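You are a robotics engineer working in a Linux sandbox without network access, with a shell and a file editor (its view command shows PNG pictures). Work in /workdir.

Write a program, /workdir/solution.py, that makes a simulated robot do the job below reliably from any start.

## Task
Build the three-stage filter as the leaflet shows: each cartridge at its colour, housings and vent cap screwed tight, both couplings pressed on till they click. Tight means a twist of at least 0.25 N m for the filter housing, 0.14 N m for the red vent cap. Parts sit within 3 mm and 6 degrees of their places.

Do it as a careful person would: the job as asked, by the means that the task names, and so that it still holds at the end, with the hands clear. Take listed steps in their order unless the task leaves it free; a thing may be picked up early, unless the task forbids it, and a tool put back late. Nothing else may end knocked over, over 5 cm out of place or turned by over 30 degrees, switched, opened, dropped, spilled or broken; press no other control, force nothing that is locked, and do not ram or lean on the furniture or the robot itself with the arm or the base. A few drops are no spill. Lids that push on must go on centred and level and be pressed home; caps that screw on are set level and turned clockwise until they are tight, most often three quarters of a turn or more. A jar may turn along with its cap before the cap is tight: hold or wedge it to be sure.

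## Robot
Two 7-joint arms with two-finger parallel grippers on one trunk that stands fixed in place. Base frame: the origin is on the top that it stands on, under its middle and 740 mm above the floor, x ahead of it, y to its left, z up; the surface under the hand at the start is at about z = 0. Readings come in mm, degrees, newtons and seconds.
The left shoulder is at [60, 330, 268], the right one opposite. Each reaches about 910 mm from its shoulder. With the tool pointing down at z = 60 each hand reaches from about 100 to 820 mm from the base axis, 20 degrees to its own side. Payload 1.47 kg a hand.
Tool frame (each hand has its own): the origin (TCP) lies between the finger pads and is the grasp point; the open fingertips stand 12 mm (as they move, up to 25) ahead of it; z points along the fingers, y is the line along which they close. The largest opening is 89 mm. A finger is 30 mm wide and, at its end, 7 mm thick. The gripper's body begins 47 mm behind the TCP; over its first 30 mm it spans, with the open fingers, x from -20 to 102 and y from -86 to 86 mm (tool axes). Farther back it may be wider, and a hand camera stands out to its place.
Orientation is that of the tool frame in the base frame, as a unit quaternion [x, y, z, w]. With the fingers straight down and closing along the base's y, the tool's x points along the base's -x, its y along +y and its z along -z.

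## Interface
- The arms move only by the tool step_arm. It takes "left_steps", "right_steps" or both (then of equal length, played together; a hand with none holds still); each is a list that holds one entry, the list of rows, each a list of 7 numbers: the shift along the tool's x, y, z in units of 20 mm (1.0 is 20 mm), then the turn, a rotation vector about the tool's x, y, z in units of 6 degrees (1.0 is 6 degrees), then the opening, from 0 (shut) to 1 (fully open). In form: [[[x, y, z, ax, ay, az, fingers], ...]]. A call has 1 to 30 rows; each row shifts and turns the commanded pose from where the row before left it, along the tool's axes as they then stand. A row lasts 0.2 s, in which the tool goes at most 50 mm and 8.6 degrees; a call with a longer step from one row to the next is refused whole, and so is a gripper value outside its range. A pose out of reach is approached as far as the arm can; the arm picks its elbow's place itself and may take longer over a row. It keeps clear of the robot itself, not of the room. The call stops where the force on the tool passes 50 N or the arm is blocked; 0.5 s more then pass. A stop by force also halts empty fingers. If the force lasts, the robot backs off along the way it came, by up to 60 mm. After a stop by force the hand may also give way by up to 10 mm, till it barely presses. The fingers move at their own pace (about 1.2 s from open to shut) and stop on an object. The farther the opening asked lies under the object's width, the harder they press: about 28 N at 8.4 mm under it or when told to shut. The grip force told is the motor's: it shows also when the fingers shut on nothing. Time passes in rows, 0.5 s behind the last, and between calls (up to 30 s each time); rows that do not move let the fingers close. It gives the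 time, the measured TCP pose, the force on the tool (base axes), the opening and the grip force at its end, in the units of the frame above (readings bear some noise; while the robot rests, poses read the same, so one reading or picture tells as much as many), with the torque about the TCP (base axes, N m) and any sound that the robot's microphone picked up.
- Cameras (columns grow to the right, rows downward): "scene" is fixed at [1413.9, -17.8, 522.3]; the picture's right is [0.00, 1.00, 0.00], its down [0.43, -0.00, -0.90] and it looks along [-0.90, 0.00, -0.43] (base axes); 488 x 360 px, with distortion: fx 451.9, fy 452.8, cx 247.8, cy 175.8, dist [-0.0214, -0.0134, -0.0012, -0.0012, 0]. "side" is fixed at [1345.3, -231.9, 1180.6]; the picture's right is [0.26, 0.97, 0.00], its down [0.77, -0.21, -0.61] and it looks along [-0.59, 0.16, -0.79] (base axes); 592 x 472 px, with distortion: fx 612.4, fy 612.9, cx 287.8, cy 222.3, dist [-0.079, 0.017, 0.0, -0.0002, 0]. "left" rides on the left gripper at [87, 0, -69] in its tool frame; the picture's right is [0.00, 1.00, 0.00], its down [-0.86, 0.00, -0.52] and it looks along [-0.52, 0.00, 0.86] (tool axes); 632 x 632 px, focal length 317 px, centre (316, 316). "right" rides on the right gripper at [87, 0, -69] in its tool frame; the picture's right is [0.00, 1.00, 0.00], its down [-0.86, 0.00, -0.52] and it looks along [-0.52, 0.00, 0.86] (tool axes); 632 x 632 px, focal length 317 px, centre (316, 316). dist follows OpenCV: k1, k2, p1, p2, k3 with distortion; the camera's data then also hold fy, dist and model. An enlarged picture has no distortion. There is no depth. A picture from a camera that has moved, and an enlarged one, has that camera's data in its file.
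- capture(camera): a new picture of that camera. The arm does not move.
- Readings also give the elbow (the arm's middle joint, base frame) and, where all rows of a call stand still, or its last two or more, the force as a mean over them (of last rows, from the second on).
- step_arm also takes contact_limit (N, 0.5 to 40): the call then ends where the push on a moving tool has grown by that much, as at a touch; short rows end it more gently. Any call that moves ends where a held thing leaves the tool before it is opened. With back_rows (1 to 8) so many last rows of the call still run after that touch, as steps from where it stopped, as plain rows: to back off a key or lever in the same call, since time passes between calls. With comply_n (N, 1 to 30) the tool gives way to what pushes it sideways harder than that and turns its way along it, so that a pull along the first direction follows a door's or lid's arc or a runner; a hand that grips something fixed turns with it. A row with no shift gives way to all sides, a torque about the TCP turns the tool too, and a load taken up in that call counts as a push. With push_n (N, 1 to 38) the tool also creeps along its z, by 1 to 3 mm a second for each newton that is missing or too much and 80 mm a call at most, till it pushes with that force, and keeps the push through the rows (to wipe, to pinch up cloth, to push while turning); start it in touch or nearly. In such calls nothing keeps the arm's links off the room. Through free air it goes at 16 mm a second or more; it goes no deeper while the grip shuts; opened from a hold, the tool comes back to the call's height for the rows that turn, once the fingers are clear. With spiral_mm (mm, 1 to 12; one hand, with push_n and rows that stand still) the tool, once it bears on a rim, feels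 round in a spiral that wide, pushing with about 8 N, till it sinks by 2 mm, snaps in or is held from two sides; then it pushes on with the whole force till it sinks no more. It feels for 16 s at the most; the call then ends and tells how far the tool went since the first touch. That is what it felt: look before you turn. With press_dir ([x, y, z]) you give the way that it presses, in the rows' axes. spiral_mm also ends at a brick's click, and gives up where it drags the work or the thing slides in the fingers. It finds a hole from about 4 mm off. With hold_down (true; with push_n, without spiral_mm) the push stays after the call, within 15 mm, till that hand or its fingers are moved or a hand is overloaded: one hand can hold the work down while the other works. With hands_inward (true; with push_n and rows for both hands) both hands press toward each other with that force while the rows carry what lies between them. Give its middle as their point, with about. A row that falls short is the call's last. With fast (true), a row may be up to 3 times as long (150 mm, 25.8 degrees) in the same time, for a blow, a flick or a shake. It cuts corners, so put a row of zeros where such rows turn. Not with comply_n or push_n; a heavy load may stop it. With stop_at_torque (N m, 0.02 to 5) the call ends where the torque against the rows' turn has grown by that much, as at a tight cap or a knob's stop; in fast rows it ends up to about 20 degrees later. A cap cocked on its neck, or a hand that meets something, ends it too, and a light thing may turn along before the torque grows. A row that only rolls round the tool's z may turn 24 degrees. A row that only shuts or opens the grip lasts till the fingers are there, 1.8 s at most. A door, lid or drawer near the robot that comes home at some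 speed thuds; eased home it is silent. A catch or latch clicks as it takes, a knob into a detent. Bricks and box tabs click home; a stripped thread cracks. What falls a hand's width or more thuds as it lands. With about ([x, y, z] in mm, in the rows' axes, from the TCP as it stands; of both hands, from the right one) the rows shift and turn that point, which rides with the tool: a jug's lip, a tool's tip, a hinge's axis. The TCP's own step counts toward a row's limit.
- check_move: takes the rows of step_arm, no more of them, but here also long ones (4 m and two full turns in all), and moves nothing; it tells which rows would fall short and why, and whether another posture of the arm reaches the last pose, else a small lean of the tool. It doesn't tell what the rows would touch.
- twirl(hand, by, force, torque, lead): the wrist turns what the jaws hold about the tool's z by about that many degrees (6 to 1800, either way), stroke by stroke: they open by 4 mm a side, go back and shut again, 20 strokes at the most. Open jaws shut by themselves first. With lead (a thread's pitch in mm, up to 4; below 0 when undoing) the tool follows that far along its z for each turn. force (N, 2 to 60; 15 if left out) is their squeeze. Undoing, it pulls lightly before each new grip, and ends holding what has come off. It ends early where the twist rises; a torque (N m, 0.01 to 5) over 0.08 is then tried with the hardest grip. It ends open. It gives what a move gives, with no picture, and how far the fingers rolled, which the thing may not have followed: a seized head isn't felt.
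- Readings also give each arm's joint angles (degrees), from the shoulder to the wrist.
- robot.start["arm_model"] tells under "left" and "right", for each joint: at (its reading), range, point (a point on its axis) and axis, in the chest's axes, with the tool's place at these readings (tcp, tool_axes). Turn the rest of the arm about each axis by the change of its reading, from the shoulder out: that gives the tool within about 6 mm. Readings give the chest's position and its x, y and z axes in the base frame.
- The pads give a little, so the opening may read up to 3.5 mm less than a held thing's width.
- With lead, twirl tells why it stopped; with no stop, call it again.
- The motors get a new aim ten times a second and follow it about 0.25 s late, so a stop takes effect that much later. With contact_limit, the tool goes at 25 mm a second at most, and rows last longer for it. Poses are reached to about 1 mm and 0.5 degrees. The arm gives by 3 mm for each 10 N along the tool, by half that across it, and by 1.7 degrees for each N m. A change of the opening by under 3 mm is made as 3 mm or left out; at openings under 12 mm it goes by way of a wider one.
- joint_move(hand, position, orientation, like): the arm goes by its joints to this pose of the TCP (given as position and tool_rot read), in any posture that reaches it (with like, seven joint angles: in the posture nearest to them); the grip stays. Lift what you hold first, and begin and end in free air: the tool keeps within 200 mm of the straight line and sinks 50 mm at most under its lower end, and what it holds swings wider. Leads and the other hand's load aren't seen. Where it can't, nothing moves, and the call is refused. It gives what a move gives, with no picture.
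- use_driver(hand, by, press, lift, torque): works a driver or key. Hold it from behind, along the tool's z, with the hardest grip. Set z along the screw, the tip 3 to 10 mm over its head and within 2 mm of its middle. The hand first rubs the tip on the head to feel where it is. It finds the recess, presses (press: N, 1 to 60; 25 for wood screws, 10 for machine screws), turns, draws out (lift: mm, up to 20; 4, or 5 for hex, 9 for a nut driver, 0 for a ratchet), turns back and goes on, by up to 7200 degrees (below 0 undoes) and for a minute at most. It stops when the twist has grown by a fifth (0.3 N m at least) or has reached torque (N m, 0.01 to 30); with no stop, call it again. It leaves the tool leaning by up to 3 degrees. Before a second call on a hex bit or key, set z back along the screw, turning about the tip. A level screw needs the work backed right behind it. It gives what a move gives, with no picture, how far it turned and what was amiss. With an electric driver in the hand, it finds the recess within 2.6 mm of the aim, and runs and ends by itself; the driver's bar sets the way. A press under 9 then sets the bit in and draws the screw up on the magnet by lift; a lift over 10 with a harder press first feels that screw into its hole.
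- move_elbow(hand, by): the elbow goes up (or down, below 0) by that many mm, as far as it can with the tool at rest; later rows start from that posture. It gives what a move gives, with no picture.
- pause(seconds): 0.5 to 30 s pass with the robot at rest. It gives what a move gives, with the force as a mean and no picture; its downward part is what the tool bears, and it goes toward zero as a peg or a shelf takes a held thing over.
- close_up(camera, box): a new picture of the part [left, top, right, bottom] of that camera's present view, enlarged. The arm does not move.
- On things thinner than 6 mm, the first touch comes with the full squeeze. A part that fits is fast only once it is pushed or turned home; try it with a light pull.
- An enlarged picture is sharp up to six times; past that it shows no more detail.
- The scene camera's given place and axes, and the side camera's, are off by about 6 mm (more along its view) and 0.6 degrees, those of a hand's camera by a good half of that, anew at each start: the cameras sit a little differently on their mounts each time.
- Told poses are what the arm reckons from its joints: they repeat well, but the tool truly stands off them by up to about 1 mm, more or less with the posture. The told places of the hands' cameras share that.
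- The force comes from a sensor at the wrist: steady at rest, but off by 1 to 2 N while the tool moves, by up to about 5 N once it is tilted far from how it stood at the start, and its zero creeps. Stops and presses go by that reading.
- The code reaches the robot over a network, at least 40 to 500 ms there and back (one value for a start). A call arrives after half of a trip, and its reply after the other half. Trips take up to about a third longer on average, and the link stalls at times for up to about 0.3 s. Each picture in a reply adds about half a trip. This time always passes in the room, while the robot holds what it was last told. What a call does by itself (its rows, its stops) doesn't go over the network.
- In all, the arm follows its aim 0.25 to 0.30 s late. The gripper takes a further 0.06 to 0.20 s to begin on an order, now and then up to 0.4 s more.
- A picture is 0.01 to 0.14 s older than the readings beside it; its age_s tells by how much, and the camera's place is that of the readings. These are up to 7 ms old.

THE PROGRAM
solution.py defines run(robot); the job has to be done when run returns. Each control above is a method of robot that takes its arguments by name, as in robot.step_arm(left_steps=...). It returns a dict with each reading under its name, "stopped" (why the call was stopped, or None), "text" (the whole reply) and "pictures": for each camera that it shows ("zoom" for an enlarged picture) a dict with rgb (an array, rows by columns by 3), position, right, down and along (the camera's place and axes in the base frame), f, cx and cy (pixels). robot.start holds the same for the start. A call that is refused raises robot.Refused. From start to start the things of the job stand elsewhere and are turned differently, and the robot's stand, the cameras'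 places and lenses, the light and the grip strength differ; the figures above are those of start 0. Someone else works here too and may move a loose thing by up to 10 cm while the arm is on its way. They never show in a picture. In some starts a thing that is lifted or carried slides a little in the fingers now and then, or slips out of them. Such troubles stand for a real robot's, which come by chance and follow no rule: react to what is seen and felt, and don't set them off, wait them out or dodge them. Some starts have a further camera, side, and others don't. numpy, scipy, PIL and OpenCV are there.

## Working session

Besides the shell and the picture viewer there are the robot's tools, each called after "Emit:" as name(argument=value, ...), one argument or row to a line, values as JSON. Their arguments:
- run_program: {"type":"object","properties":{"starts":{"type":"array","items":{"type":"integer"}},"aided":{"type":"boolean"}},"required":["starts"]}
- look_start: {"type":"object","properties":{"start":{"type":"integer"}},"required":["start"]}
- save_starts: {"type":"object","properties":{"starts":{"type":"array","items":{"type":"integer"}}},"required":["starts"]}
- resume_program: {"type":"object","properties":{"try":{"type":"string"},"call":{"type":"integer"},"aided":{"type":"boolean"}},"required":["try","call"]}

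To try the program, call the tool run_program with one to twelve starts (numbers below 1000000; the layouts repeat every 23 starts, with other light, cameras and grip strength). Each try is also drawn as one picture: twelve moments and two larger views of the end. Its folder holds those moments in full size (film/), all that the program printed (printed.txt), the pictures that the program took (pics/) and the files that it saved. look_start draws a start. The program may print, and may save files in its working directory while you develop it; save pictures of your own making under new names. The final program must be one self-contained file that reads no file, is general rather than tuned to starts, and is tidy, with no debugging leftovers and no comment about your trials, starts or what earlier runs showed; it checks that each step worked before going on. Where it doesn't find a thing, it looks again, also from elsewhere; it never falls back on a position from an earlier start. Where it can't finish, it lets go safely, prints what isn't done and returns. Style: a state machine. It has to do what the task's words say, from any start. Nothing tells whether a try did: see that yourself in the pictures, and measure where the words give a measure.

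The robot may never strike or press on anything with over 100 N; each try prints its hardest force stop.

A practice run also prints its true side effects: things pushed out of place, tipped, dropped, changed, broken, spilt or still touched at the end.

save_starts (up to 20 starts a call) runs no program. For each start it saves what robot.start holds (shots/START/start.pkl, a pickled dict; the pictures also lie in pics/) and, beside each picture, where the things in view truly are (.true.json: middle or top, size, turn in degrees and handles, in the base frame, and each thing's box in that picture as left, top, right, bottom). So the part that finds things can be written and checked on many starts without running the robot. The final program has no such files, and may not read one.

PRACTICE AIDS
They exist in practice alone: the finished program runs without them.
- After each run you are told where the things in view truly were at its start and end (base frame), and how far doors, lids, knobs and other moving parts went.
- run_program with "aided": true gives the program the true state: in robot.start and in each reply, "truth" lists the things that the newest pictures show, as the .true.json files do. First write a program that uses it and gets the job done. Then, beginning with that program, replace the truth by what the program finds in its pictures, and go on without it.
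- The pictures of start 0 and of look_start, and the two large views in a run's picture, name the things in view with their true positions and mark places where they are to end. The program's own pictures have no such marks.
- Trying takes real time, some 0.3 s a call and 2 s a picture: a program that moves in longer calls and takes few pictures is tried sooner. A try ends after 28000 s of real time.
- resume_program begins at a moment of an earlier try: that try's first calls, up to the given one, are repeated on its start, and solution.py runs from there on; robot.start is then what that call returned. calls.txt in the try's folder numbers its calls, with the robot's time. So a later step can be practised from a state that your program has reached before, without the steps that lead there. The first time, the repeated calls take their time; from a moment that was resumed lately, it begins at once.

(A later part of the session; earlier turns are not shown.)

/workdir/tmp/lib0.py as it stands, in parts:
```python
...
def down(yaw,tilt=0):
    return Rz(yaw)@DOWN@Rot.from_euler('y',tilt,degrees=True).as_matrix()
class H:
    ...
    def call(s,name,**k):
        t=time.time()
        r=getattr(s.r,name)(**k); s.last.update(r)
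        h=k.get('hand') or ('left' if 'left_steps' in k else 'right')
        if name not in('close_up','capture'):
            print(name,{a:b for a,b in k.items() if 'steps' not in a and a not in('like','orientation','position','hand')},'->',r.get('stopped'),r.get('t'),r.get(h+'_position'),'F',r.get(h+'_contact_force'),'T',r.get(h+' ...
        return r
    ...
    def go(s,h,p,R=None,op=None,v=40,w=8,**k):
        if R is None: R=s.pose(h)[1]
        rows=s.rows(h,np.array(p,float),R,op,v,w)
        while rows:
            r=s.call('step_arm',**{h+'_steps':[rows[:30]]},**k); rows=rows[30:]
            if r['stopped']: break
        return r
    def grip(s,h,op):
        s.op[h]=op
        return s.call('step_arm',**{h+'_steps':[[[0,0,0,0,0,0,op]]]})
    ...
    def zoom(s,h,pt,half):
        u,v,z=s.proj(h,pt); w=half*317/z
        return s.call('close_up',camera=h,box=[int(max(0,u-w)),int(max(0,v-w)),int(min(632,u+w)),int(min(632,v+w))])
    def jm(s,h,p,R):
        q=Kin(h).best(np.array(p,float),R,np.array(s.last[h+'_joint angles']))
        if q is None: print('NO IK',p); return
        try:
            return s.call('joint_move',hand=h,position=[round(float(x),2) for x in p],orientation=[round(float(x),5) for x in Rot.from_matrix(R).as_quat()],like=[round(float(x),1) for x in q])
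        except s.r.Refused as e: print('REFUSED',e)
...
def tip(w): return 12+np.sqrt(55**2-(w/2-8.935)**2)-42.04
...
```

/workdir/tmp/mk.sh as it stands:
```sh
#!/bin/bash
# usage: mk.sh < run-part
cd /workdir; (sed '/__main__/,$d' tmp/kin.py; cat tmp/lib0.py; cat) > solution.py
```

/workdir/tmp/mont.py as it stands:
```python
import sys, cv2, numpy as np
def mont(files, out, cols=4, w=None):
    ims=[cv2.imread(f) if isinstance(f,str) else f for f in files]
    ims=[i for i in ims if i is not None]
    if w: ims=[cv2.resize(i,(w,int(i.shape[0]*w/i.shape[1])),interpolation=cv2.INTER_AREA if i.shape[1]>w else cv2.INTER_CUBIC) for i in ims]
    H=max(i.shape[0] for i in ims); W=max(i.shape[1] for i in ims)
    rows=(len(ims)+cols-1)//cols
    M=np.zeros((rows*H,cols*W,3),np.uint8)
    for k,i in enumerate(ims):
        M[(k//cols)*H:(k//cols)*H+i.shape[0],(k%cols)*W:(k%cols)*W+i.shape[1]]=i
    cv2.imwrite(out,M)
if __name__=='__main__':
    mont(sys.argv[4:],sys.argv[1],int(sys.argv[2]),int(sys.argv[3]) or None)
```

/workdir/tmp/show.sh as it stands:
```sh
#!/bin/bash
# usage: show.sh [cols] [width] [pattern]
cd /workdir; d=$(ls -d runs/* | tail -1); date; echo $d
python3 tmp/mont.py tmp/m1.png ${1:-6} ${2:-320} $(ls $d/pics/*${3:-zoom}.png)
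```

```bash
cd /workdir; cut -c1-170 runs/011_start0/printed.txt; tmp/show.sh 5 380
```

```text
joint_move {} -> None 2.9 [249.8, 450.2, 400.3] F [0.0, -0.2, -0.1] T [0.04, 0.0, -0.01] op 88.8 0.1 J7 -112.4 | []
step_arm {} -> None 4.4 [549.9, -330.2, 287.0] F [0.0, 0.0, 0.0] T [-0.01, 0.0, 0.0] op 72.0 0.1 J7 -150.9 | []
joint_move {} -> None 8.9 [599.8, -74.9, 130.1] F [0.4, 0.0, 0.0] T [-0.02, 0.08, 0.0] op 72.0 0.0 J7 31.0 | []
step_arm {} -> None 11.2 [599.6, -75.4, 31.0] F [-0.1, 0.1, 0.3] T [-0.01, -0.01, -0.01] op 72.0 0.1 J7 30.8 | []
step_arm {} -> None 12.6 [599.4, -75.4, 31.0] F [0.2, -0.2, 0.1] T [0.02, 0.02, 0.0] op 58.0 10.0 J7 30.8 | []
pause {'seconds': 1} -> None 15.0 [599.4, -75.3, 31.0] F [0.2, -0.2, 0.2] T [0.03, 0.02, 0.01] op 58.0 9.7 J7 30.8 | []
pause {'seconds': 1} -> None 16.8 [599.4, -75.4, 31.0] F [0.1, -0.2, 0.1] T [0.02, 0.0, 0.01] op 58.0 9.6 J7 30.8 | []
pause {'seconds': 1} -> None 18.6 [599.4, -75.4, 31.0] F [0.1, -0.1, 0.2] T [0.01, 0.01, 0.01] op 58.0 9.5 J7 30.8 | []
pause {'seconds': 1} -> None 20.4 [599.5, -75.4, 31.0] F [0.2, -0.3, 0.1] T [0.03, 0.02, 0.0] op 58.0 9.5 J7 30.8 | []
[599. -75.  21.] [515. -66.  11.]
step_arm {} -> None 22.3 [599.4, -75.3, 37.8] F [0.0, 0.0, 0.0] T [0.0, 0.0, 0.01] op 55.9 3.1 J7 30.8 | []
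[599. -75.  21.] [515. -66.  11.]
step_arm {} -> stopped in row 3 (right hand): the held thing left the tool; the commanded pose is now the measured one 24.0 [599.0, -75.3, 66.9] F [-0.3, -0.6, 0.6] T [0.
[599. -75.  21.] [515. -66.  11.]
pause {'seconds': 2} -> None 27.2 [598.8, -75.4, 66.7] F [-0.1, -0.4, 0.2] T [0.04, -0.01, 0.0] op 54.0 0.0 J7 30.9 | []
pause {'seconds': 2} -> None 30.1 [598.8, -75.4, 66.7] F [0.1, -0.4, 0.3] T [0.04, 0.02, 0.01] op 54.0 0.1 J7 30.9 | []
pause {'seconds': 2} -> None 32.9 [598.8, -75.4, 66.7] F [0.1, -0.4, 0.3] T [0.05, 0.02, 0.01] op 54.0 0.1 J7 30.9 | []
[599. -75.  21.] [515. -66.  11.]
step_arm {'contact_limit': 3} -> stopped in row 7 (right hand): the force on the tool changed by as much as was asked; the commanded pose now lies on the row's line, as f
step_arm {} -> None 36.8 [599.4, -74.6, 45.3] F [0.2, -0.4, 0.0] T [0.06, 0.03, 0.0] op 72.0 0.1 J7 31.0 | []
step_arm {} -> None 38.9 [599.8, -75.1, 129.3] F [0.1, -0.5, 0.3] T [0.05, 0.01, 0.0] op 72.0 0.1 J7 31.0 | []
step_arm {} -> None 39.9 [599.9, -75.0, 129.2] F [0.1, -0.3, 0.4] T [0.03, 0.02, 0.0] op 72.0 0.1 J7 31.0 | []
joint_move {} -> None 41.4 [514.0, -65.8, 129.9] F [0.5, -0.4, -0.1] T [0.05, 0.08, 0.0] op 72.0 0.0 J7 36.4 | []
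step_arm {} -> None 43.7 [515.5, -65.9, 31.5] F [0.3, 0.0, 0.6] T [0.0, 0.03, 0.01] op 72.0 0.1 J7 36.5 | []
step_arm {} -> None 45.1 [515.2, -66.1, 31.4] F [0.1, -0.4, 0.4] T [0.03, 0.01, 0.01] op 58.0 2.5 J7 36.5 | []
pause {'seconds': 1} -> None 47.4 [515.2, -66.1, 31.4] F [0.0, -0.3, 0.4] T [0.01, 0.01, 0.01] op 58.0 2.7 J7 36.5 | []
pause {'seconds': 1} -> None 49.4 [515.2, -66.1, 31.4] F [0.0, -0.3, 0.4] T [0.02, -0.01, 0.0] op 58.0 2.8 J7 36.5 | []
pause {'seconds': 1} -> None 51.2 [515.2, -66.1, 31.4] F [0.0, -0.2, 0.6] T [0.02, 0.0, 0.0] op 58.0 2.5 J7 36.5 | []
pause {'seconds': 1} -> None 53.0 [515.2, -66.1, 31.4] F [0.0, -0.3, 0.4] T [0.03, 0.01, 0.01] op 58.0 2.8 J7 36.5 | []
[515. -66.  21.] [515. -66.  11.]
step_arm {} -> None 54.9 [514.9, -66.1, 37.7] F [0.2, -0.1, 0.6] T [0.01, 0.02, 0.0] op 58.0 1.2 J7 36.5 | []
[515. -66.  21.] [515. -66.  11.]
step_arm {} -> stopped in row 3 (right hand): the held thing left the tool; the commanded pose is now the measured one 56.4 [515.5, -66.0, 63.1] F [0.1, -0.1, 0.7] T [0.0
[515. -66.  21.] [515. -66.  11.]
pause {'seconds': 2} -> None 59.7 [515.0, -66.2, 63.2] F [0.2, 0.0, 0.0] T [-0.01, 0.02, 0.0] op 56.9 0.0 J7 36.4 | []
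pause {'seconds': 2} -> None 62.5 [515.0, -66.2, 63.2] F [0.1, -0.1, -0.2] T [0.0, 0.02, 0.0] op 56.9 0.0 J7 36.4 | []
pause {'seconds': 2} -> None 65.2 [515.0, -66.2, 63.2] F [0.2, -0.2, -0.1] T [0.02, 0.02, 0.0] op 56.9 0.1 J7 36.4 | []
[515. -66.  21.] [515. -66.  11.]
step_arm {'contact_limit': 3} -> stopped in row 7 (right hand): the force on the tool changed by as much as was asked; the commanded pose now lies on the row's line, as f
step_arm {} -> None 69.2 [515.7, -65.5, 44.2] F [0.0, -0.2, -0.1] T [0.03, 0.0, -0.01] op 72.0 0.0 J7 36.5 | []
step_arm {} -> None 71.2 [513.8, -66.5, 129.7] F [0.1, 0.0, -0.1] T [0.0, 0.02, 0.01] op 72.0 0.0 J7 36.4 | []
step_arm {} -> None 72.2 [514.1, -66.5, 129.5] F [0.1, -0.1, 0.0] T [0.01, 0.02, 0.01] op 72.0 0.0 J7 36.4 | []
joint_move {} -> None 73.6 [429.3, -57.2, 130.2] F [0.4, -0.2, 0.2] T [0.02, 0.06, 0.0] op 72.0 0.0 J7 42.8 | []
step_arm {} -> None 75.8 [430.4, -57.5, 31.1] F [0.0, 0.0, 0.4] T [-0.01, 0.0, 0.0] op 72.0 0.0 J7 43.8 | []
step_arm {} -> None 77.7 [430.5, -57.5, 31.5] F [0.0, 0.1, 1.0] T [-0.02, 0.0, 0.0] op 58.0 25.3 J7 43.8 | []
pause {'seconds': 1} -> None 79.9 [430.5, -57.4, 31.5] F [0.1, 0.3, 1.0] T [-0.02, -0.01, 0.0] op 58.0 25.0 J7 43.8 | []
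pause {'seconds': 1} -> None 81.6 [430.5, -57.4, 31.5] F [0.2, 0.4, 0.9] T [-0.02, 0.02, -0.01] op 58.0 25.4 J7 43.8 | []
pause {'seconds': 1} -> None 83.4 [430.5, -57.4, 31.5] F [0.2, 0.5, 0.9] T [-0.02, 0.02, 0.0] op 58.0 25.3 J7 43.8 | []
pause {'seconds': 1} -> None 85.2 [430.5, -57.5, 31.5] F [0.2, 0.3, 0.9] T [0.0, -0.02, 0.01] op 58.0 24.8 J7 43.8 | []
[431. -58.  21.] [516. -64.  11.]
step_arm {} -> None 87.7 [430.3, -56.8, 37.2] F [0.0, -0.2, -0.2] T [0.03, 0.01, 0.0] op 57.1 22.0 J7 43.8 | []
[431. -57.  22.] [516. -65.  11.]
step_arm {} -> stopped in row 3 (right hand): the held thing left the tool; the commanded pose is now the measured one 89.2 [430.7, -57.5, 57.3] F [0.0, -0.1, 0.2] T [0.0
[434. -58.  21.] [516. -65.  11.]
pause {'seconds': 2} -> None 92.6 [430.6, -57.5, 57.2] F [-0.1, -0.2, 0.2] T [0.03, -0.02, 0.0] op 48.4 0.1 J7 43.4 | []
pause {'seconds': 2} -> None 95.4 [430.6, -57.5, 57.2] F [-0.2, 0.0, 0.1] T [0.0, -0.03, 0.0] op 48.4 0.1 J7 43.4 | []
pause {'seconds': 2} -> None 98.2 [430.6, -57.5, 57.2] F [0.0, -0.1, 0.2] T [0.0, -0.01, 0.0] op 48.4 0.1 J7 43.4 | []
[434. -58.  21.] [516. -65.  11.]
step_arm {'contact_limit': 3} -> stopped in row 5 (right hand): the force on the tool changed by as much as was asked; the commanded pose now lies on the row's line, as f
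step_arm {} -> None 102.0 [430.4, -56.8, 46.0] F [-0.1, -0.1, 0.4] T [0.0, -0.01, 0.01] op 72.0 0.1 J7 43.7 | []
step_arm {} -> None 104.0 [430.2, -57.2, 129.8] F [0.0, 0.0, -0.2] T [0.0, 0.01, 0.02] op 72.0 0.0 J7 42.8 | []
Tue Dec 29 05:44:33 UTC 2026
runs/011_start0
```

View /workdir/tmp/m1.png

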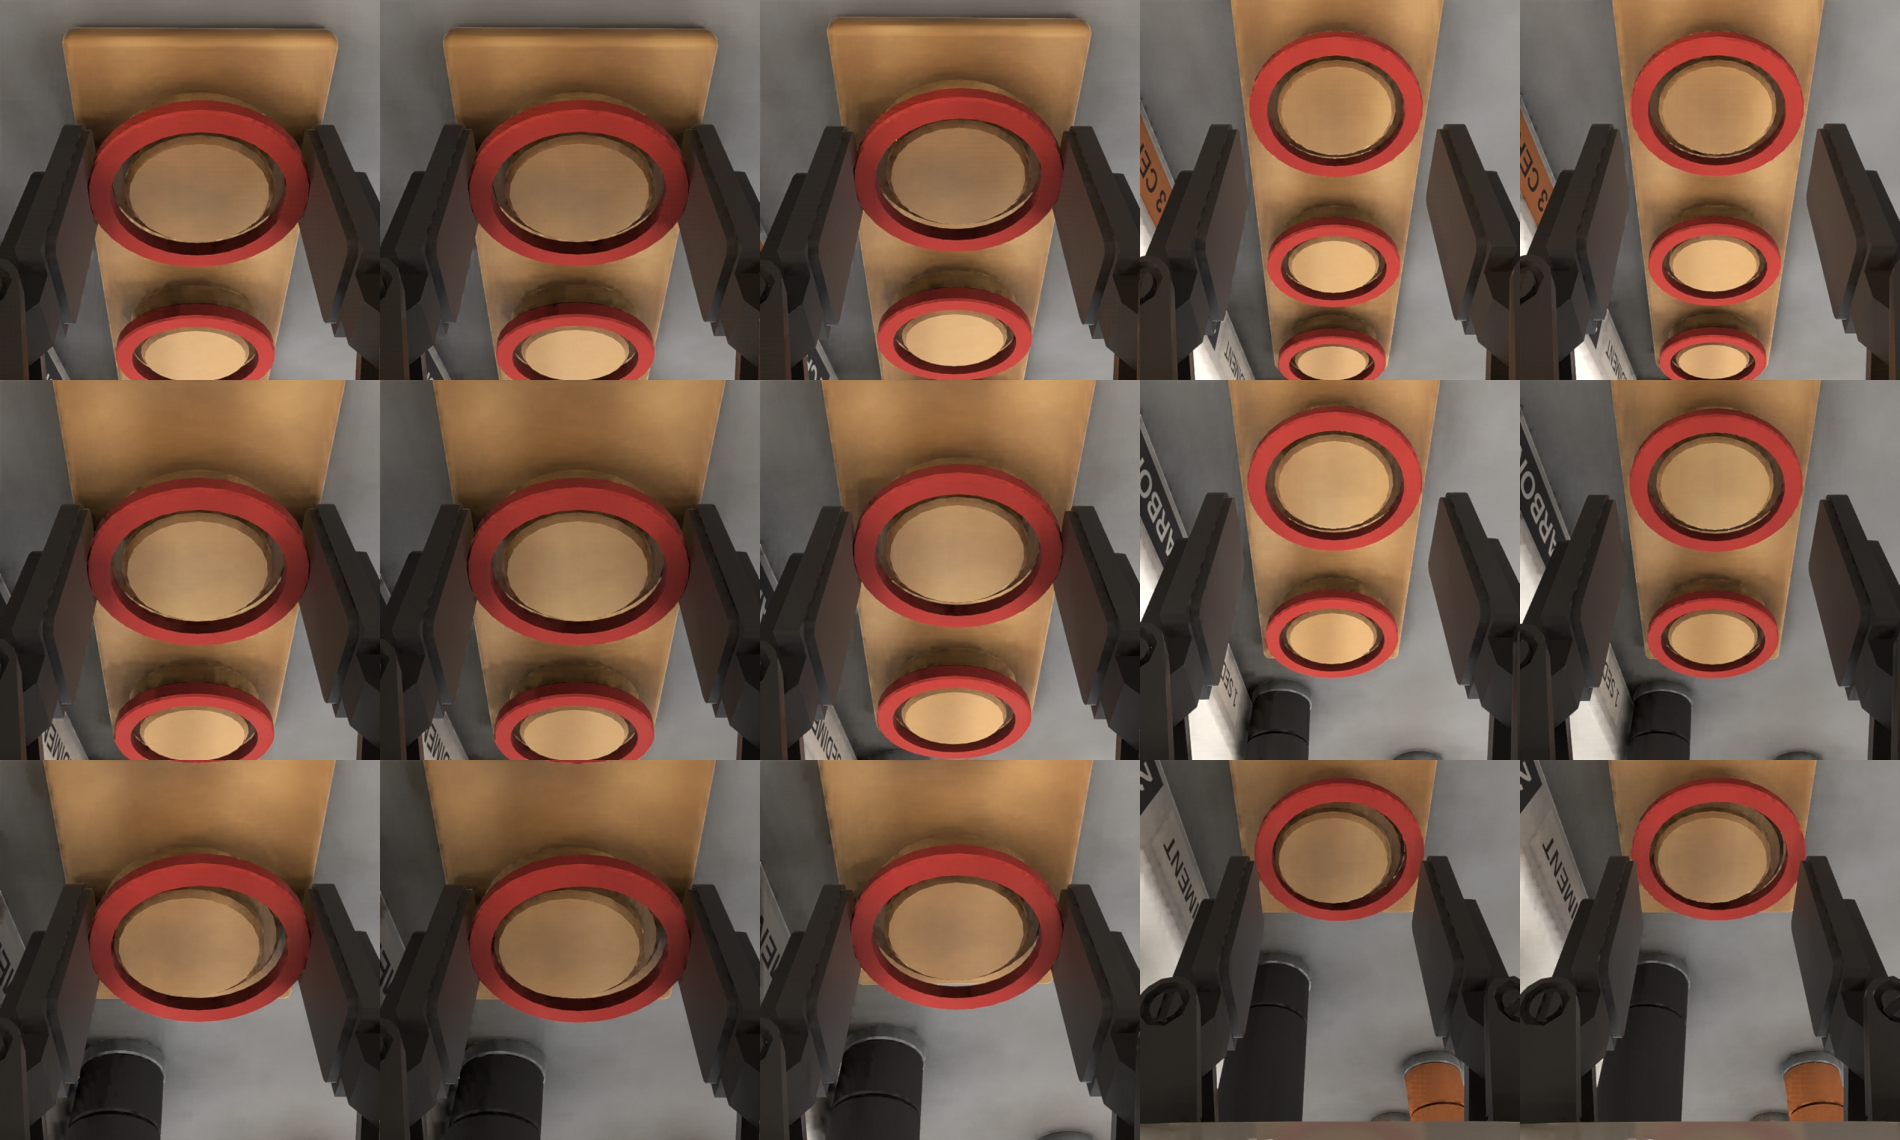

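```bash
cd /workdir; tmp/mk.sh <<'E'
def run(robot):
    a=H(robot); h='left'
    R=down(84)
    a.jm('right',[500,-300,250],down(90))
    for c,w,z,st in(((514.7,-66),0,11,.05),((430,-57),50,11,.025),((599.4,-75),0,11,.5)):
        a.jm('right',[c[0],c[1]-125,50],down(90,-40))
        a.grip(h,72/89)
        a.jm(h,[*c,150],R)
        a.go(h,[*c,z+tip(58)],R,v=15); a.grip(h,w/89); a.zoom('right',[*c,26],42)
        for i in range(7):
            a.call('step_arm',left_steps=[[[0,0,-st,0,0,0,a.op[h]]]]); a.zoom('right',[*c,26+i*st*20],42)
            print([(t['centre'],t['size'],t['tilt'],t['foot_top_z']) for t in a.last['truth'] if 'ring' in t['name'] and abs(t['centre'][0]-c[0])<30])
        a.go(h,[*c,z+tip(58)+6],R,v=5,contact_limit=3)
        a.grip(h,72/89)
        a.go(h,[*c,150],R,v=15)
E
```

```text
(no output)
```

Emit:
run_program(
  starts=[0],
  aided=true,
)

```text
start 0: the program ran to its end; ended at 90 s after 70 calls; force stops 0; side effects: none; picture: runs/012_start0/film.png
truly, at the start (base frame, mm): red seal ring middle [430.0, -57.0, 21.0], turned -6.0 degrees; white sediment cartridge middle [168.0, -73.0, 42.0], turned 154.0 degrees; red seal ring middle [515.0, -66.0, 21.0], turned -6.0 degrees; black carbon cartridge middle [345.0, -19.0, 42.0], turned 165.0 degrees; red seal ring middle [599.0, -75.0, 21.0], turned -6.0 degrees; orange ceramic cartridge middle [247.0, -98.0, 42.0], turned -162.0 degrees; filter housing middle [857.0, 59.0, 29.0], turned -76.0 degrees; filter housing middle [871.0, -83.0, 29.0], turned -77.0 degrees; filter housing middle [745.0, -193.0, 29.0], turned 42.0 degrees; blue hose coupling middle [197.0, 36.0, 13.0], turned 46.0 degrees; green hose coupling middle [188.0, 241.0, 13.0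], turned -109.0 degrees; red vent cap middle [600.0, -209.0, 10.0], turned -119.0 degrees; filter leaflet middle [615.0, 300.0, 133.0], turned 12.0 degrees; seal board middle [515.0, -66.0, 11.0], turned -6.0 degrees
truly, at the end (base frame, mm): red seal ring middle [431.0, -55.0, 21.0], turned -7.0 degrees; white sediment cartridge middle [168.0, -73.0, 42.0], turned 154.0 degrees; red seal ring middle [515.0, -65.0, 21.0], turned -7.0 degrees; black carbon cartridge middle [345.0, -19.0, 42.0], turned 165.0 degrees; red seal ring middle [600.0, -75.0, 21.0], turned -2.0 degrees; orange ceramic cartridge middle [247.0, -98.0, 42.0], turned -162.0 degrees; filter housing middle [857.0, 59.0, 29.0], turned -76.0 degrees; filter housing middle [871.0, -83.0, 29.0], turned -77.0 degrees; filter housing middle [745.0, -193.0, 29.0], turned 42.0 degrees; blue hose coupling middle [197.0, 36.0, 13.0], turned 46.0 degrees; green hose coupling middle [188.0, 241.0, 13.0], turned -109.0 degrees; red vent cap middle [600.0, -209.0, 10.0], turned -119.0 degrees; seal board middle [516.0, -65.0, 11.0], turned -6.0 degrees; filter leaflet middle [615.0, 300.0, 133.0], turned 12.0 degrees
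0.02] op 71.5 0.0 J7 -49.0 | []
joint_move {} -> None 65.5 [599.5, -74.6, 150.0] F [-0.2, 0.0, -0.1] T [0.0, -0.02, -0.01] op 71.5 0.0 J7 -58.6 | []
step_arm {} -> None 68.1 [598.9, -76.3, 32.4] F [-0.2, 0.1, -0.3] T [-0.01, -0.02, -0.01] op 71.5 0.0 J7 -57.8 | []
step_arm {} -> None 70.2 [599.0, -76.3, 32.7] F [-0.1, 0.0, 0.1] T [-0.01, -0.02, -0.01] op 58.0 26.9 J7 -57.8 | []
step_arm {} -> stopped in row 1 (left hand): the held thing left the tool; the commanded pose is now the measured one 72.0 [599.4, -75.8, 42.8] F [0.5, -0.3, 0.1] T [0.05, -0.01, -0.04] op 40.0 24.3 J7 -57.7 | ['stopped in row 1 (left hand): the held thing left the tool; the commanded pose is now the measured one']
[([599.0, -76.0, 25.0], [58.0, 58.0, 5.0], 0, [22.0, 27.0])]
step_arm {} -> None 73.8 [599.2, -75.4, 52.2] F [-0.3, 0.3, -1.6] T [-0.07, -0.2, 0.0] op 40.0 27.8 J7 -57.6 | []
[([599.0, -76.0, 35.0], [58.0, 58.0, 5.0], 0, [32.0, 37.0])]
step_arm {} -> None 75.3 [599.7, -75.4, 62.3] F [-0.1, 0.1, -1.9] T [-0.03, -0.15, -0.01] op 40.0 28.1 J7 -57.8 | []
[([600.0, -76.0, 44.0], [58.0, 58.0, 5.0], 0, [42.0, 47.0])]
step_arm {} -> None 76.9 [599.4, -75.8, 72.0] F [0.1, -0.1, -1.9] T [0.01, -0.14, 0.0] op 40.0 28.2 J7 -57.7 | []
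[([599.0, -77.0, 54.0], [58.0, 58.0, 5.0], 0, [52.0, 57.0])]
step_arm {} -> None 78.4 [599.4, -75.7, 82.2] F [-0.3, 0.1, -2.2] T [-0.04, -0.19, 0.0] op 40.0 27.8 J7 -57.7 | []
[([599.0, -77.0, 64.0], [58.0, 58.0, 5.0], 0, [62.0, 67.0])]
step_arm {} -> None 80.1 [599.6, -75.7, 92.8] F [-0.1, 0.1, -1.8] T [-0.04, -0.16, -0.01] op 40.0 27.1 J7 -57.7 | []
[([600.0, -77.0, 75.0], [58.0, 58.0, 5.0], 0, [72.0, 77.0])]
step_arm {} -> None 81.7 [599.3, -75.6, 102.3] F [-0.1, -0.1, -2.0] T [0.0, -0.16, -0.01] op 40.0 28.3 J7 -57.7 | []
[([599.0, -77.0, 84.0], [58.0, 58.0, 5.0], 0, [82.0, 87.0])]
step_arm {'contact_limit': 3} -> stopped in row 13 (left hand): the force on the tool changed by as much as was asked; the commanded pose now lies on the row's line, as far along as the tool got 85.8 [599.9, -74.3, 42.8] F [0.1, 0.0, -1.3] T [0.02, -0.16, 0.0] op 40.0 27.6 J7 -57.6 | ["stopped in row 13 (left hand): the force on the tool changed by as much as was asked; the commanded pose now lies on the row's line, as far along as the tool got"]
step_arm {} -> None 87.4 [599.9, -74.5, 42.8] F [-0.1, -0.1, -0.1] T [0.01, -0.01, -0.01] op 72.0 0.2 J7 -57.4 | []
step_arm {} -> None 89.9 [598.4, -74.2, 150.0] F [0.0, -0.2, -0.4] T [0.04, 0.0, -0.02] op 72.0 0.0 J7 -57.8 | []
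```

```bash
cd /workdir; cut -c1-150 runs/012_start0/printed.txt; tmp/show.sh 4 470
```

```text
joint_move {} -> None 5.7 [500.2, -300.1, 250.0] F [0.3, -0.1, -0.2] T [0.01, 0.04, 0.0] op 88.8 0.2 J7 94.1 | []
joint_move {} -> None 7.9 [514.3, -191.2, 49.7] F [0.1, -0.3, 0.1] T [0.02, 0.02, 0.02] op 88.8 0.1 J7 46.4 | []
step_arm {} -> None 9.3 [437.1, 152.4, 287.2] F [-0.1, 0.0, 0.0] T [0.01, -0.01, 0.0] op 72.0 0.0 J7 -146.2 | []
joint_move {} -> None 12.1 [514.2, -65.9, 149.2] F [0.0, 0.0, -0.2] T [0.0, 0.01, 0.0] op 72.0 0.0 J7 -54.4 | []
step_arm {} -> None 14.6 [514.9, -66.4, 32.5] F [0.2, -0.2, -0.1] T [0.03, 0.04, -0.01] op 72.0 0.1 J7 -54.2 | []
step_arm {} -> None 16.7 [514.6, -66.3, 33.3] F [0.0, -0.1, 0.1] T [0.02, 0.0, 0.0] op 58.3 27.8 J7 -53.8 | []
step_arm {} -> None 18.2 [514.6, -66.3, 34.3] F [0.1, 0.0, 0.0] T [0.01, 0.01, 0.0] op 58.3 27.3 J7 -53.8 | []
[([515.0, -66.0, 22.0], [58.0, 58.0, 5.0], 0, [19.0, 24.0])]
step_arm {} -> None 20.5 [514.7, -66.5, 35.3] F [0.0, -0.1, -0.1] T [0.02, 0.01, -0.01] op 58.0 28.2 J7 -53.8 | []
[([515.0, -66.0, 22.0], [58.0, 58.0, 5.0], 0, [19.0, 24.0])]
step_arm {} -> None 22.7 [514.9, -66.7, 36.2] F [0.1, -0.1, -0.1] T [0.01, 0.02, -0.01] op 56.4 28.8 J7 -53.8 | []
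[([515.0, -66.0, 22.0], [58.0, 58.0, 5.0], 0, [19.0, 25.0])]
step_arm {} -> None 24.8 [514.7, -66.4, 37.3] F [-0.1, 0.0, -0.3] T [0.01, -0.02, -0.01] op 56.4 27.3 J7 -53.8 | []
[([515.0, -66.0, 22.0], [58.0, 58.0, 5.0], 0, [19.0, 25.0])]
step_arm {} -> None 26.9 [514.9, -66.5, 38.2] F [0.0, -0.2, -0.2] T [0.03, 0.01, 0.0] op 55.9 28.0 J7 -53.8 | []
[([515.0, -66.0, 22.0], [58.0, 58.0, 5.0], 0, [19.0, 25.0])]
step_arm {} -> None 29.0 [515.0, -66.3, 39.1] F [0.0, -0.2, -0.1] T [0.03, 0.02, -0.01] op 56.4 27.8 J7 -53.8 | []
[([515.0, -66.0, 22.0], [58.0, 58.0, 5.0], 0, [19.0, 25.0])]
step_arm {} -> None 30.9 [515.0, -66.4, 40.0] F [0.0, -0.1, -0.3] T [0.02, 0.0, -0.01] op 57.1 28.1 J7 -53.8 | []
[([515.0, -66.0, 21.0], [58.0, 58.0, 5.0], 0, [19.0, 24.0])]
step_arm {'contact_limit': 3} -> None 32.3 [514.7, -65.9, 38.9] F [0.0, -0.1, -0.2] T [0.02, 0.0, -0.01] op 58.3 27.9 J7 -54.2 | []
step_arm {} -> None 34.2 [514.7, -65.9, 38.9] F [0.1, -0.1, -0.1] T [0.01, 0.02, -0.01] op 72.5 0.0 J7 -54.2 | []
step_arm {} -> None 36.6 [514.0, -65.8, 149.7] F [-0.1, 0.1, -0.2] T [0.0, 0.0, 0.0] op 72.5 0.2 J7 -54.2 | []
joint_move {} -> None 38.1 [430.1, -181.8, 50.1] F [0.2, -0.2, 0.0] T [0.02, 0.03, 0.02] op 88.8 0.0 J7 40.3 | []
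step_arm {} -> None 39.2 [514.5, -65.6, 149.6] F [0.0, -0.2, -0.2] T [0.03, 0.01, 0.0] op 72.5 0.0 J7 -54.2 | []
joint_move {} -> None 40.6 [429.5, -56.9, 150.3] F [0.0, 0.0, 0.0] T [0.0, 0.01, 0.01] op 72.5 0.0 J7 -49.6 | []
step_arm {} -> None 43.0 [430.7, -57.2, 31.3] F [0.0, 0.0, 0.0] T [0.0, 0.01, -0.01] op 72.5 0.1 J7 -48.7 | []
step_arm {} -> None 45.0 [430.7, -57.2, 31.7] F [-0.1, -0.1, 0.2] T [0.02, -0.01, 0.01] op 58.0 21.4 J7 -48.7 | []
step_arm {} -> None 46.5 [430.7, -57.2, 31.7] F [-0.1, -0.1, 0.2] T [0.01, -0.02, 0.0] op 58.0 22.1 J7 -48.7 | []
[([431.0, -57.0, 21.0], [58.0, 58.0, 5.0], 1, [18.0, 24.0])]
step_arm {} -> None 48.0 [430.5, -56.7, 32.6] F [0.0, -0.1, -0.2] T [0.02, 0.01, 0.0] op 58.0 21.7 J7 -48.7 | []
[([431.0, -57.0, 22.0], [58.0, 58.0, 5.0], 1, [19.0, 25.0])]
step_arm {} -> None 49.5 [430.5, -56.8, 32.6] F [0.0, 0.0, -0.2] T [-0.01, 0.01, 0.0] op 58.0 22.2 J7 -48.7 | []
[([431.0, -57.0, 22.0], [58.0, 58.0, 5.0], 1, [19.0, 25.0])]
step_arm {} -> None 50.9 [430.5, -56.9, 33.5] F [-0.1, 0.0, -0.3] T [0.0, -0.01, 0.0] op 56.9 17.4 J7 -48.7 | []
[([431.0, -57.0, 22.0], [58.0, 58.0, 5.0], 1, [19.0, 25.0])]
step_arm {} -> None 52.4 [430.5, -56.9, 34.4] F [-0.1, 0.1, -0.2] T [-0.01, -0.01, -0.01] op 54.8 9.6 J7 -48.7 | []
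[([431.0, -57.0, 22.0], [58.0, 58.0, 5.0], 1, [19.0, 25.0])]
step_arm {} -> None 53.9 [430.5, -56.9, 34.3] F [0.0, 0.1, -0.2] T [-0.01, 0.0, -0.01] op 57.1 17.5 J7 -48.7 | []
[([431.0, -57.0, 22.0], [58.0, 58.0, 5.0], 1, [19.0, 25.0])]
step_arm {} -> None 55.4 [430.7, -57.1, 35.5] F [-0.3, 0.1, -0.2] T [-0.01, -0.04, 0.0] op 55.9 13.3 J7 -48.7 | []
[([431.0, -57.0, 22.0], [58.0, 58.0, 5.0], 1, [19.0, 25.0])]
step_arm {'contact_limit': 3} -> None 57.0 [430.7, -57.1, 37.7] F [-0.1, -0.1, -0.2] T [0.02, 0.0, -0.01] op 54.8 9.2 J7 -48.7 | []
step_arm {} -> None 58.4 [429.6, -57.3, 37.3] F [0.0, 0.1, -0.1] T [-0.01, -0.01, -0.01] op 71.5 0.0 J7 -48.6 | []
step_arm {} -> None 60.8 [430.3, -56.5, 151.2] F [0.0, 0.0, -0.2] T [0.0, 0.0, -0.01] op 71.5 0.1 J7 -49.0 | []
joint_move {} -> None 62.5 [599.5, -199.9, 50.0] F [0.3, 0.0, 0.1] T [-0.01, 0.06, 0.04] op 88.8 0.1 J7 52.3 | []
step_arm {} -> None 63.5 [430.4, -56.4, 150.8] F [-0.1, -0.1, -0.1] T [0.01, -0.01, -0.02] op 71.5 0.0 J7 -49.0 | []
joint_move {} -> None 65.5 [599.5, -74.6, 150.0] F [-0.2, 0.0, -0.1] T [0.0, -0.02, -0.01] op 71.5 0.0 J7 -58.6 | []
step_arm {} -> None 68.1 [598.9, -76.3, 32.4] F [-0.2, 0.1, -0.3] T [-0.01, -0.02, -0.01] op 71.5 0.0 J7 -57.8 | []
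step_arm {} -> None 70.2 [599.0, -76.3, 32.7] F [-0.1, 0.0, 0.1] T [-0.01, -0.02, -0.01] op 58.0 26.9 J7 -57.8 | []
step_arm {} -> stopped in row 1 (left hand): the held thing left the tool; the commanded pose is now the measured one 72.0 [599.4, -75.8, 42.8] F [0.5
[([599.0, -76.0, 25.0], [58.0, 58.0, 5.0], 0, [22.0, 27.0])]
step_arm {} -> None 73.8 [599.2, -75.4, 52.2] F [-0.3, 0.3, -1.6] T [-0.07, -0.2, 0.0] op 40.0 27.8 J7 -57.6 | []
[([599.0, -76.0, 35.0], [58.0, 58.0, 5.0], 0, [32.0, 37.0])]
step_arm {} -> None 75.3 [599.7, -75.4, 62.3] F [-0.1, 0.1, -1.9] T [-0.03, -0.15, -0.01] op 40.0 28.1 J7 -57.8 | []
[([600.0, -76.0, 44.0], [58.0, 58.0, 5.0], 0, [42.0, 47.0])]
step_arm {} -> None 76.9 [599.4, -75.8, 72.0] F [0.1, -0.1, -1.9] T [0.01, -0.14, 0.0] op 40.0 28.2 J7 -57.7 | []
[([599.0, -77.0, 54.0], [58.0, 58.0, 5.0], 0, [52.0, 57.0])]
step_arm {} -> None 78.4 [599.4, -75.7, 82.2] F [-0.3, 0.1, -2.2] T [-0.04, -0.19, 0.0] op 40.0 27.8 J7 -57.7 | []
[([599.0, -77.0, 64.0], [58.0, 58.0, 5.0], 0, [62.0, 67.0])]
step_arm {} -> None 80.1 [599.6, -75.7, 92.8] F [-0.1, 0.1, -1.8] T [-0.04, -0.16, -0.01] op 40.0 27.1 J7 -57.7 | []
[([600.0, -77.0, 75.0], [58.0, 58.0, 5.0], 0, [72.0, 77.0])]
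step_arm {} -> None 81.7 [599.3, -75.6, 102.3] F [-0.1, -0.1, -2.0] T [0.0, -0.16, -0.01] op 40.0 28.3 J7 -57.7 | []
[([599.0, -77.0, 84.0], [58.0, 58.0, 5.0], 0, [82.0, 87.0])]
step_arm {'contact_limit': 3} -> stopped in row 13 (left hand): the force on the tool changed by as much as was asked; the commanded pose now lies on 
step_arm {} -> None 87.4 [599.9, -74.5, 42.8] F [-0.1, -0.1, -0.1] T [0.01, -0.01, -0.01] op 72.0 0.2 J7 -57.4 | []
step_arm {} -> None 89.9 [598.4, -74.2, 150.0] F [0.0, -0.2, -0.4] T [0.04, 0.0, -0.02] op 72.0 0.0 J7 -57.8 | []
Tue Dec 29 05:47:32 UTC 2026
runs/012_start0
```

View /workdir/tmp/m1.png

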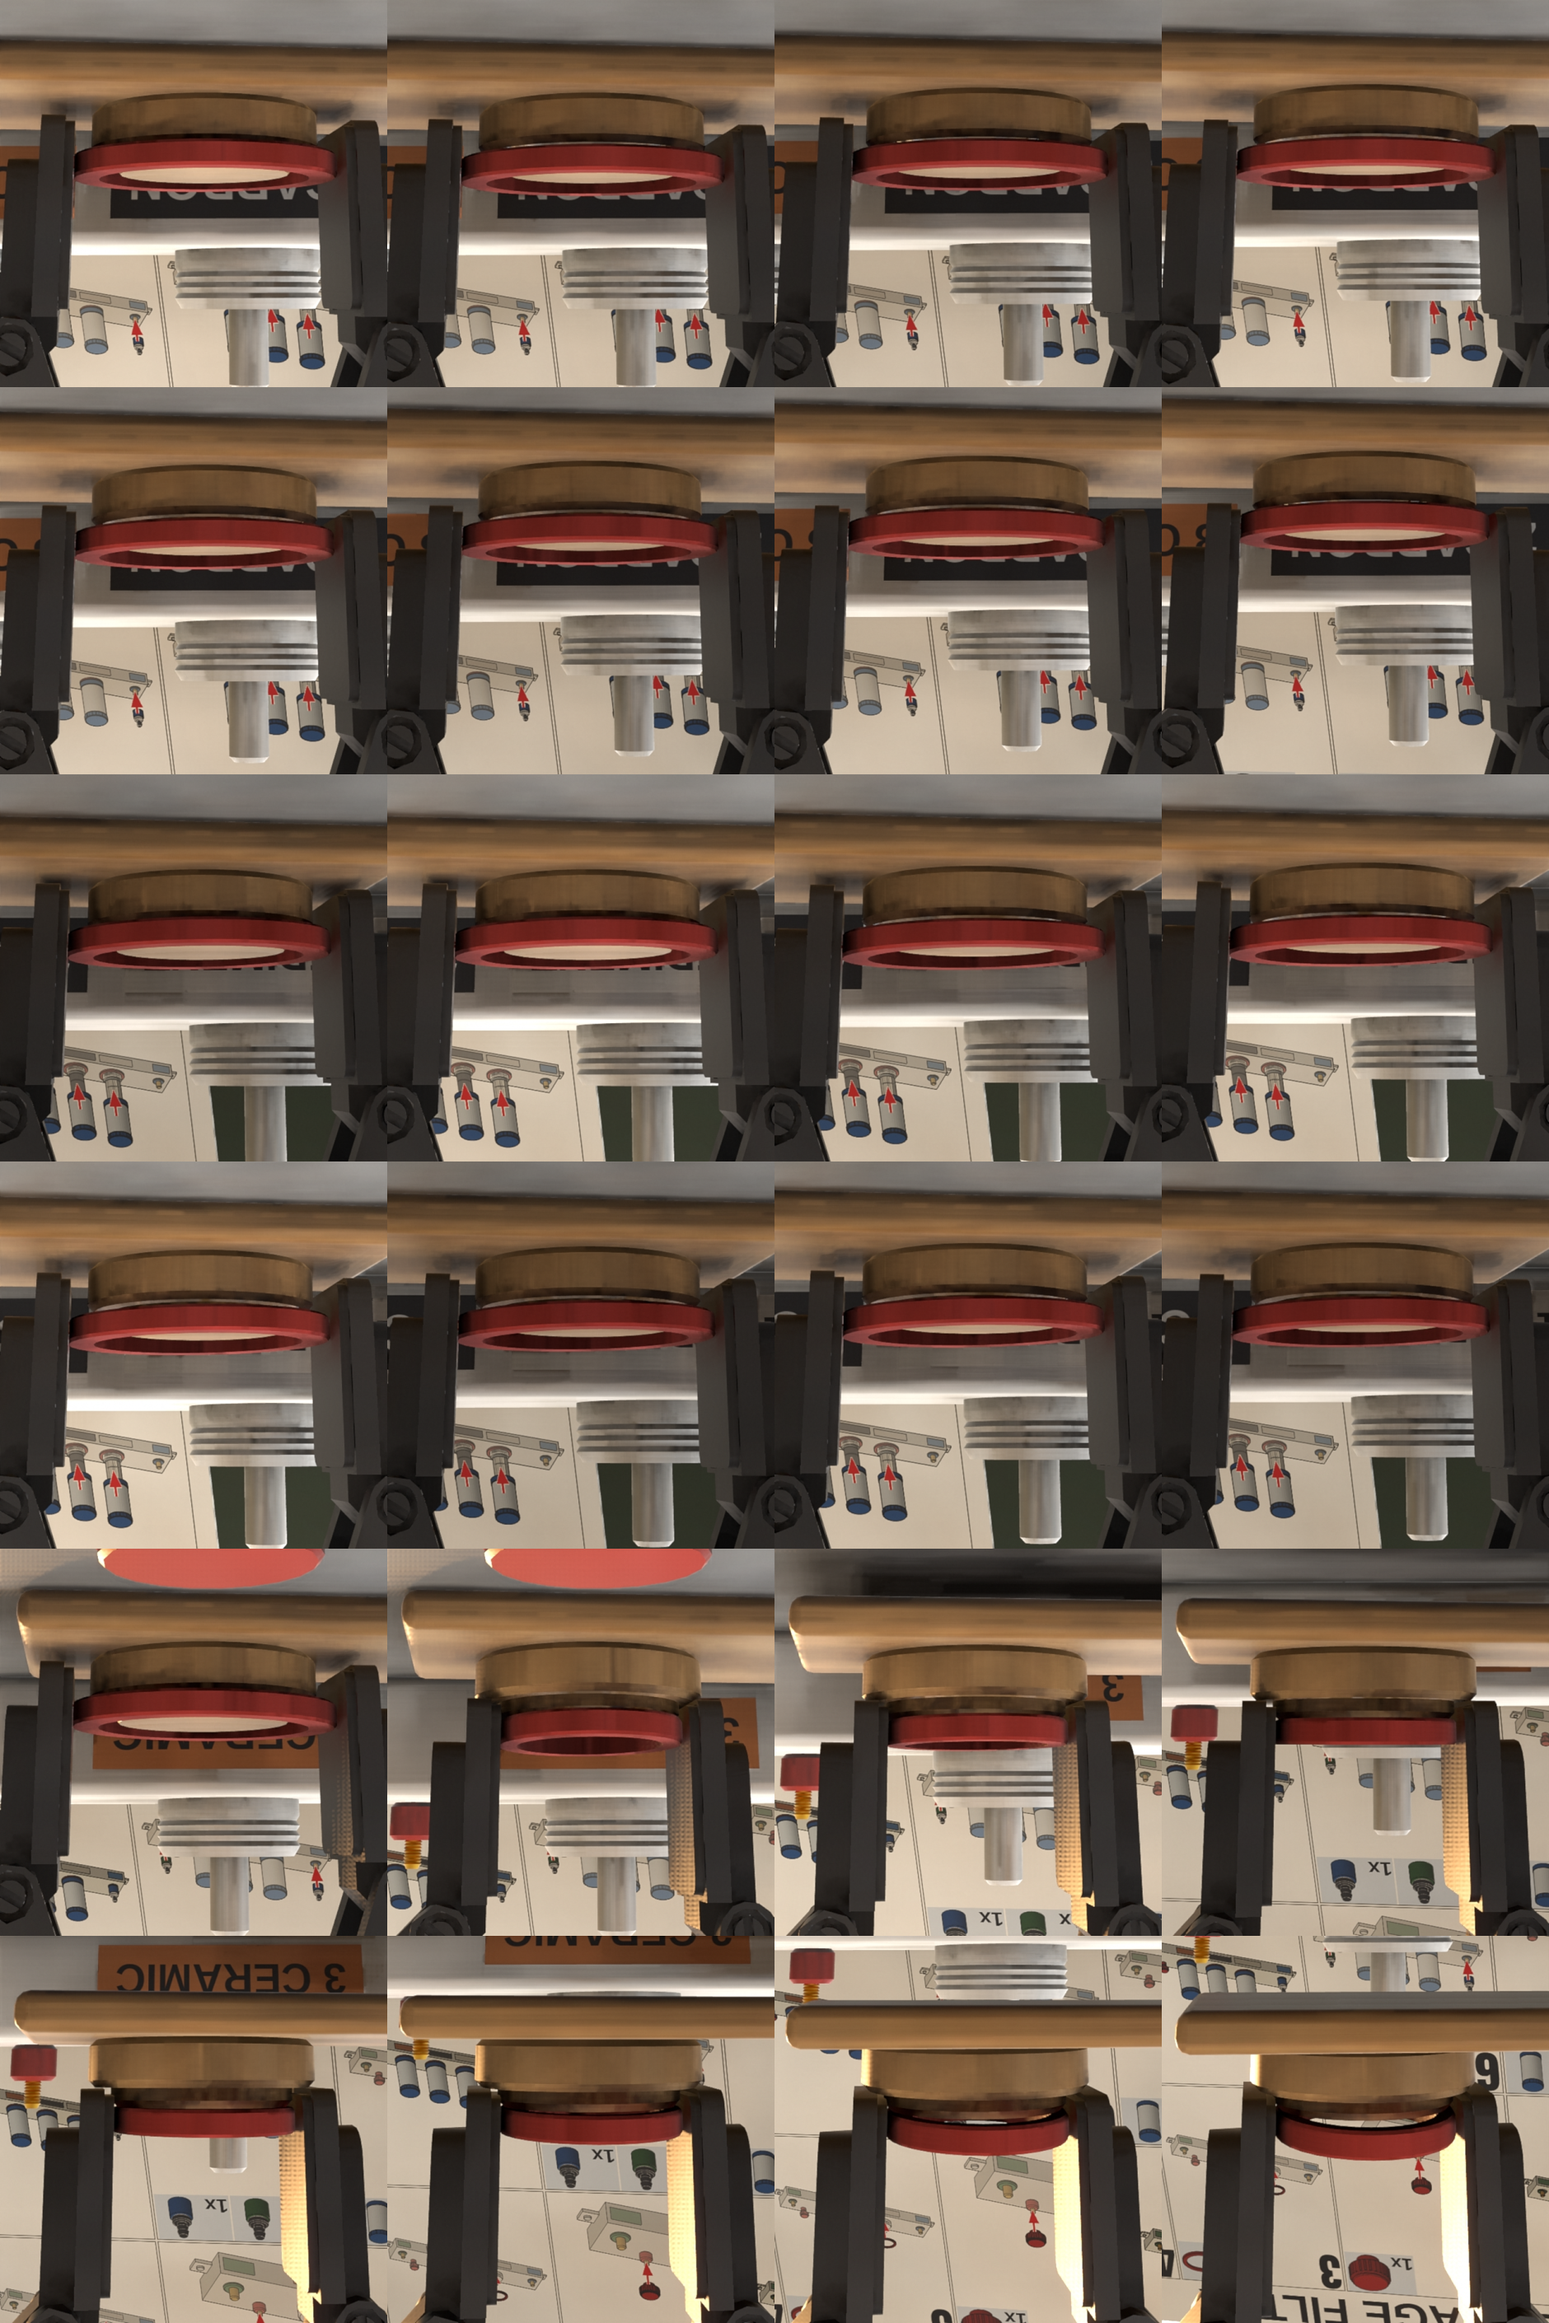

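```bash
cd /workdir; tmp/mk.sh <<'E'
def run(robot):
    a=H(robot); h='right'
    a.jm('left',[250,450,400],down(100))
    R=down(174)
    def ring(c): print([(t['centre'],t['tilt'],t['foot_top_z']) for t in a.last['truth'] if 'ring' in t['name'] and abs(t['centre'][0]-c[0])<30])
    for c,w,z in(((599.4,-75),55,10),((514.7,-66),52.5,10),((430,-57),48,10)):
        a.grip(h,72/89)
        a.jm(h,[*c,130],R)
        a.go(h,[*c,z+tip(58)],R,v=15); a.grip(h,w/89)
        a.call('step_arm',right_steps=[[[0,0,-1.25,0,0,0,a.op[h]]]]); a.zoom(h,[*c,46],50); ring(c)
        for i in range(2): a.call('pause',seconds=2)
        a.zoom(h,[*c,46],50);ring(c)
        a.call('step_arm',right_steps=[[[0,0,-1.25,0,0,0,a.op[h]]]*2]); a.zoom(h,[*c,96],50); ring(c)
        a.go(h,[*c,z+tip(58)+12],R,v=5,contact_limit=3)
        a.grip(h,72/89)
        a.go(h,[*c,130],R,v=15)
E
```

```text
(no output)
```

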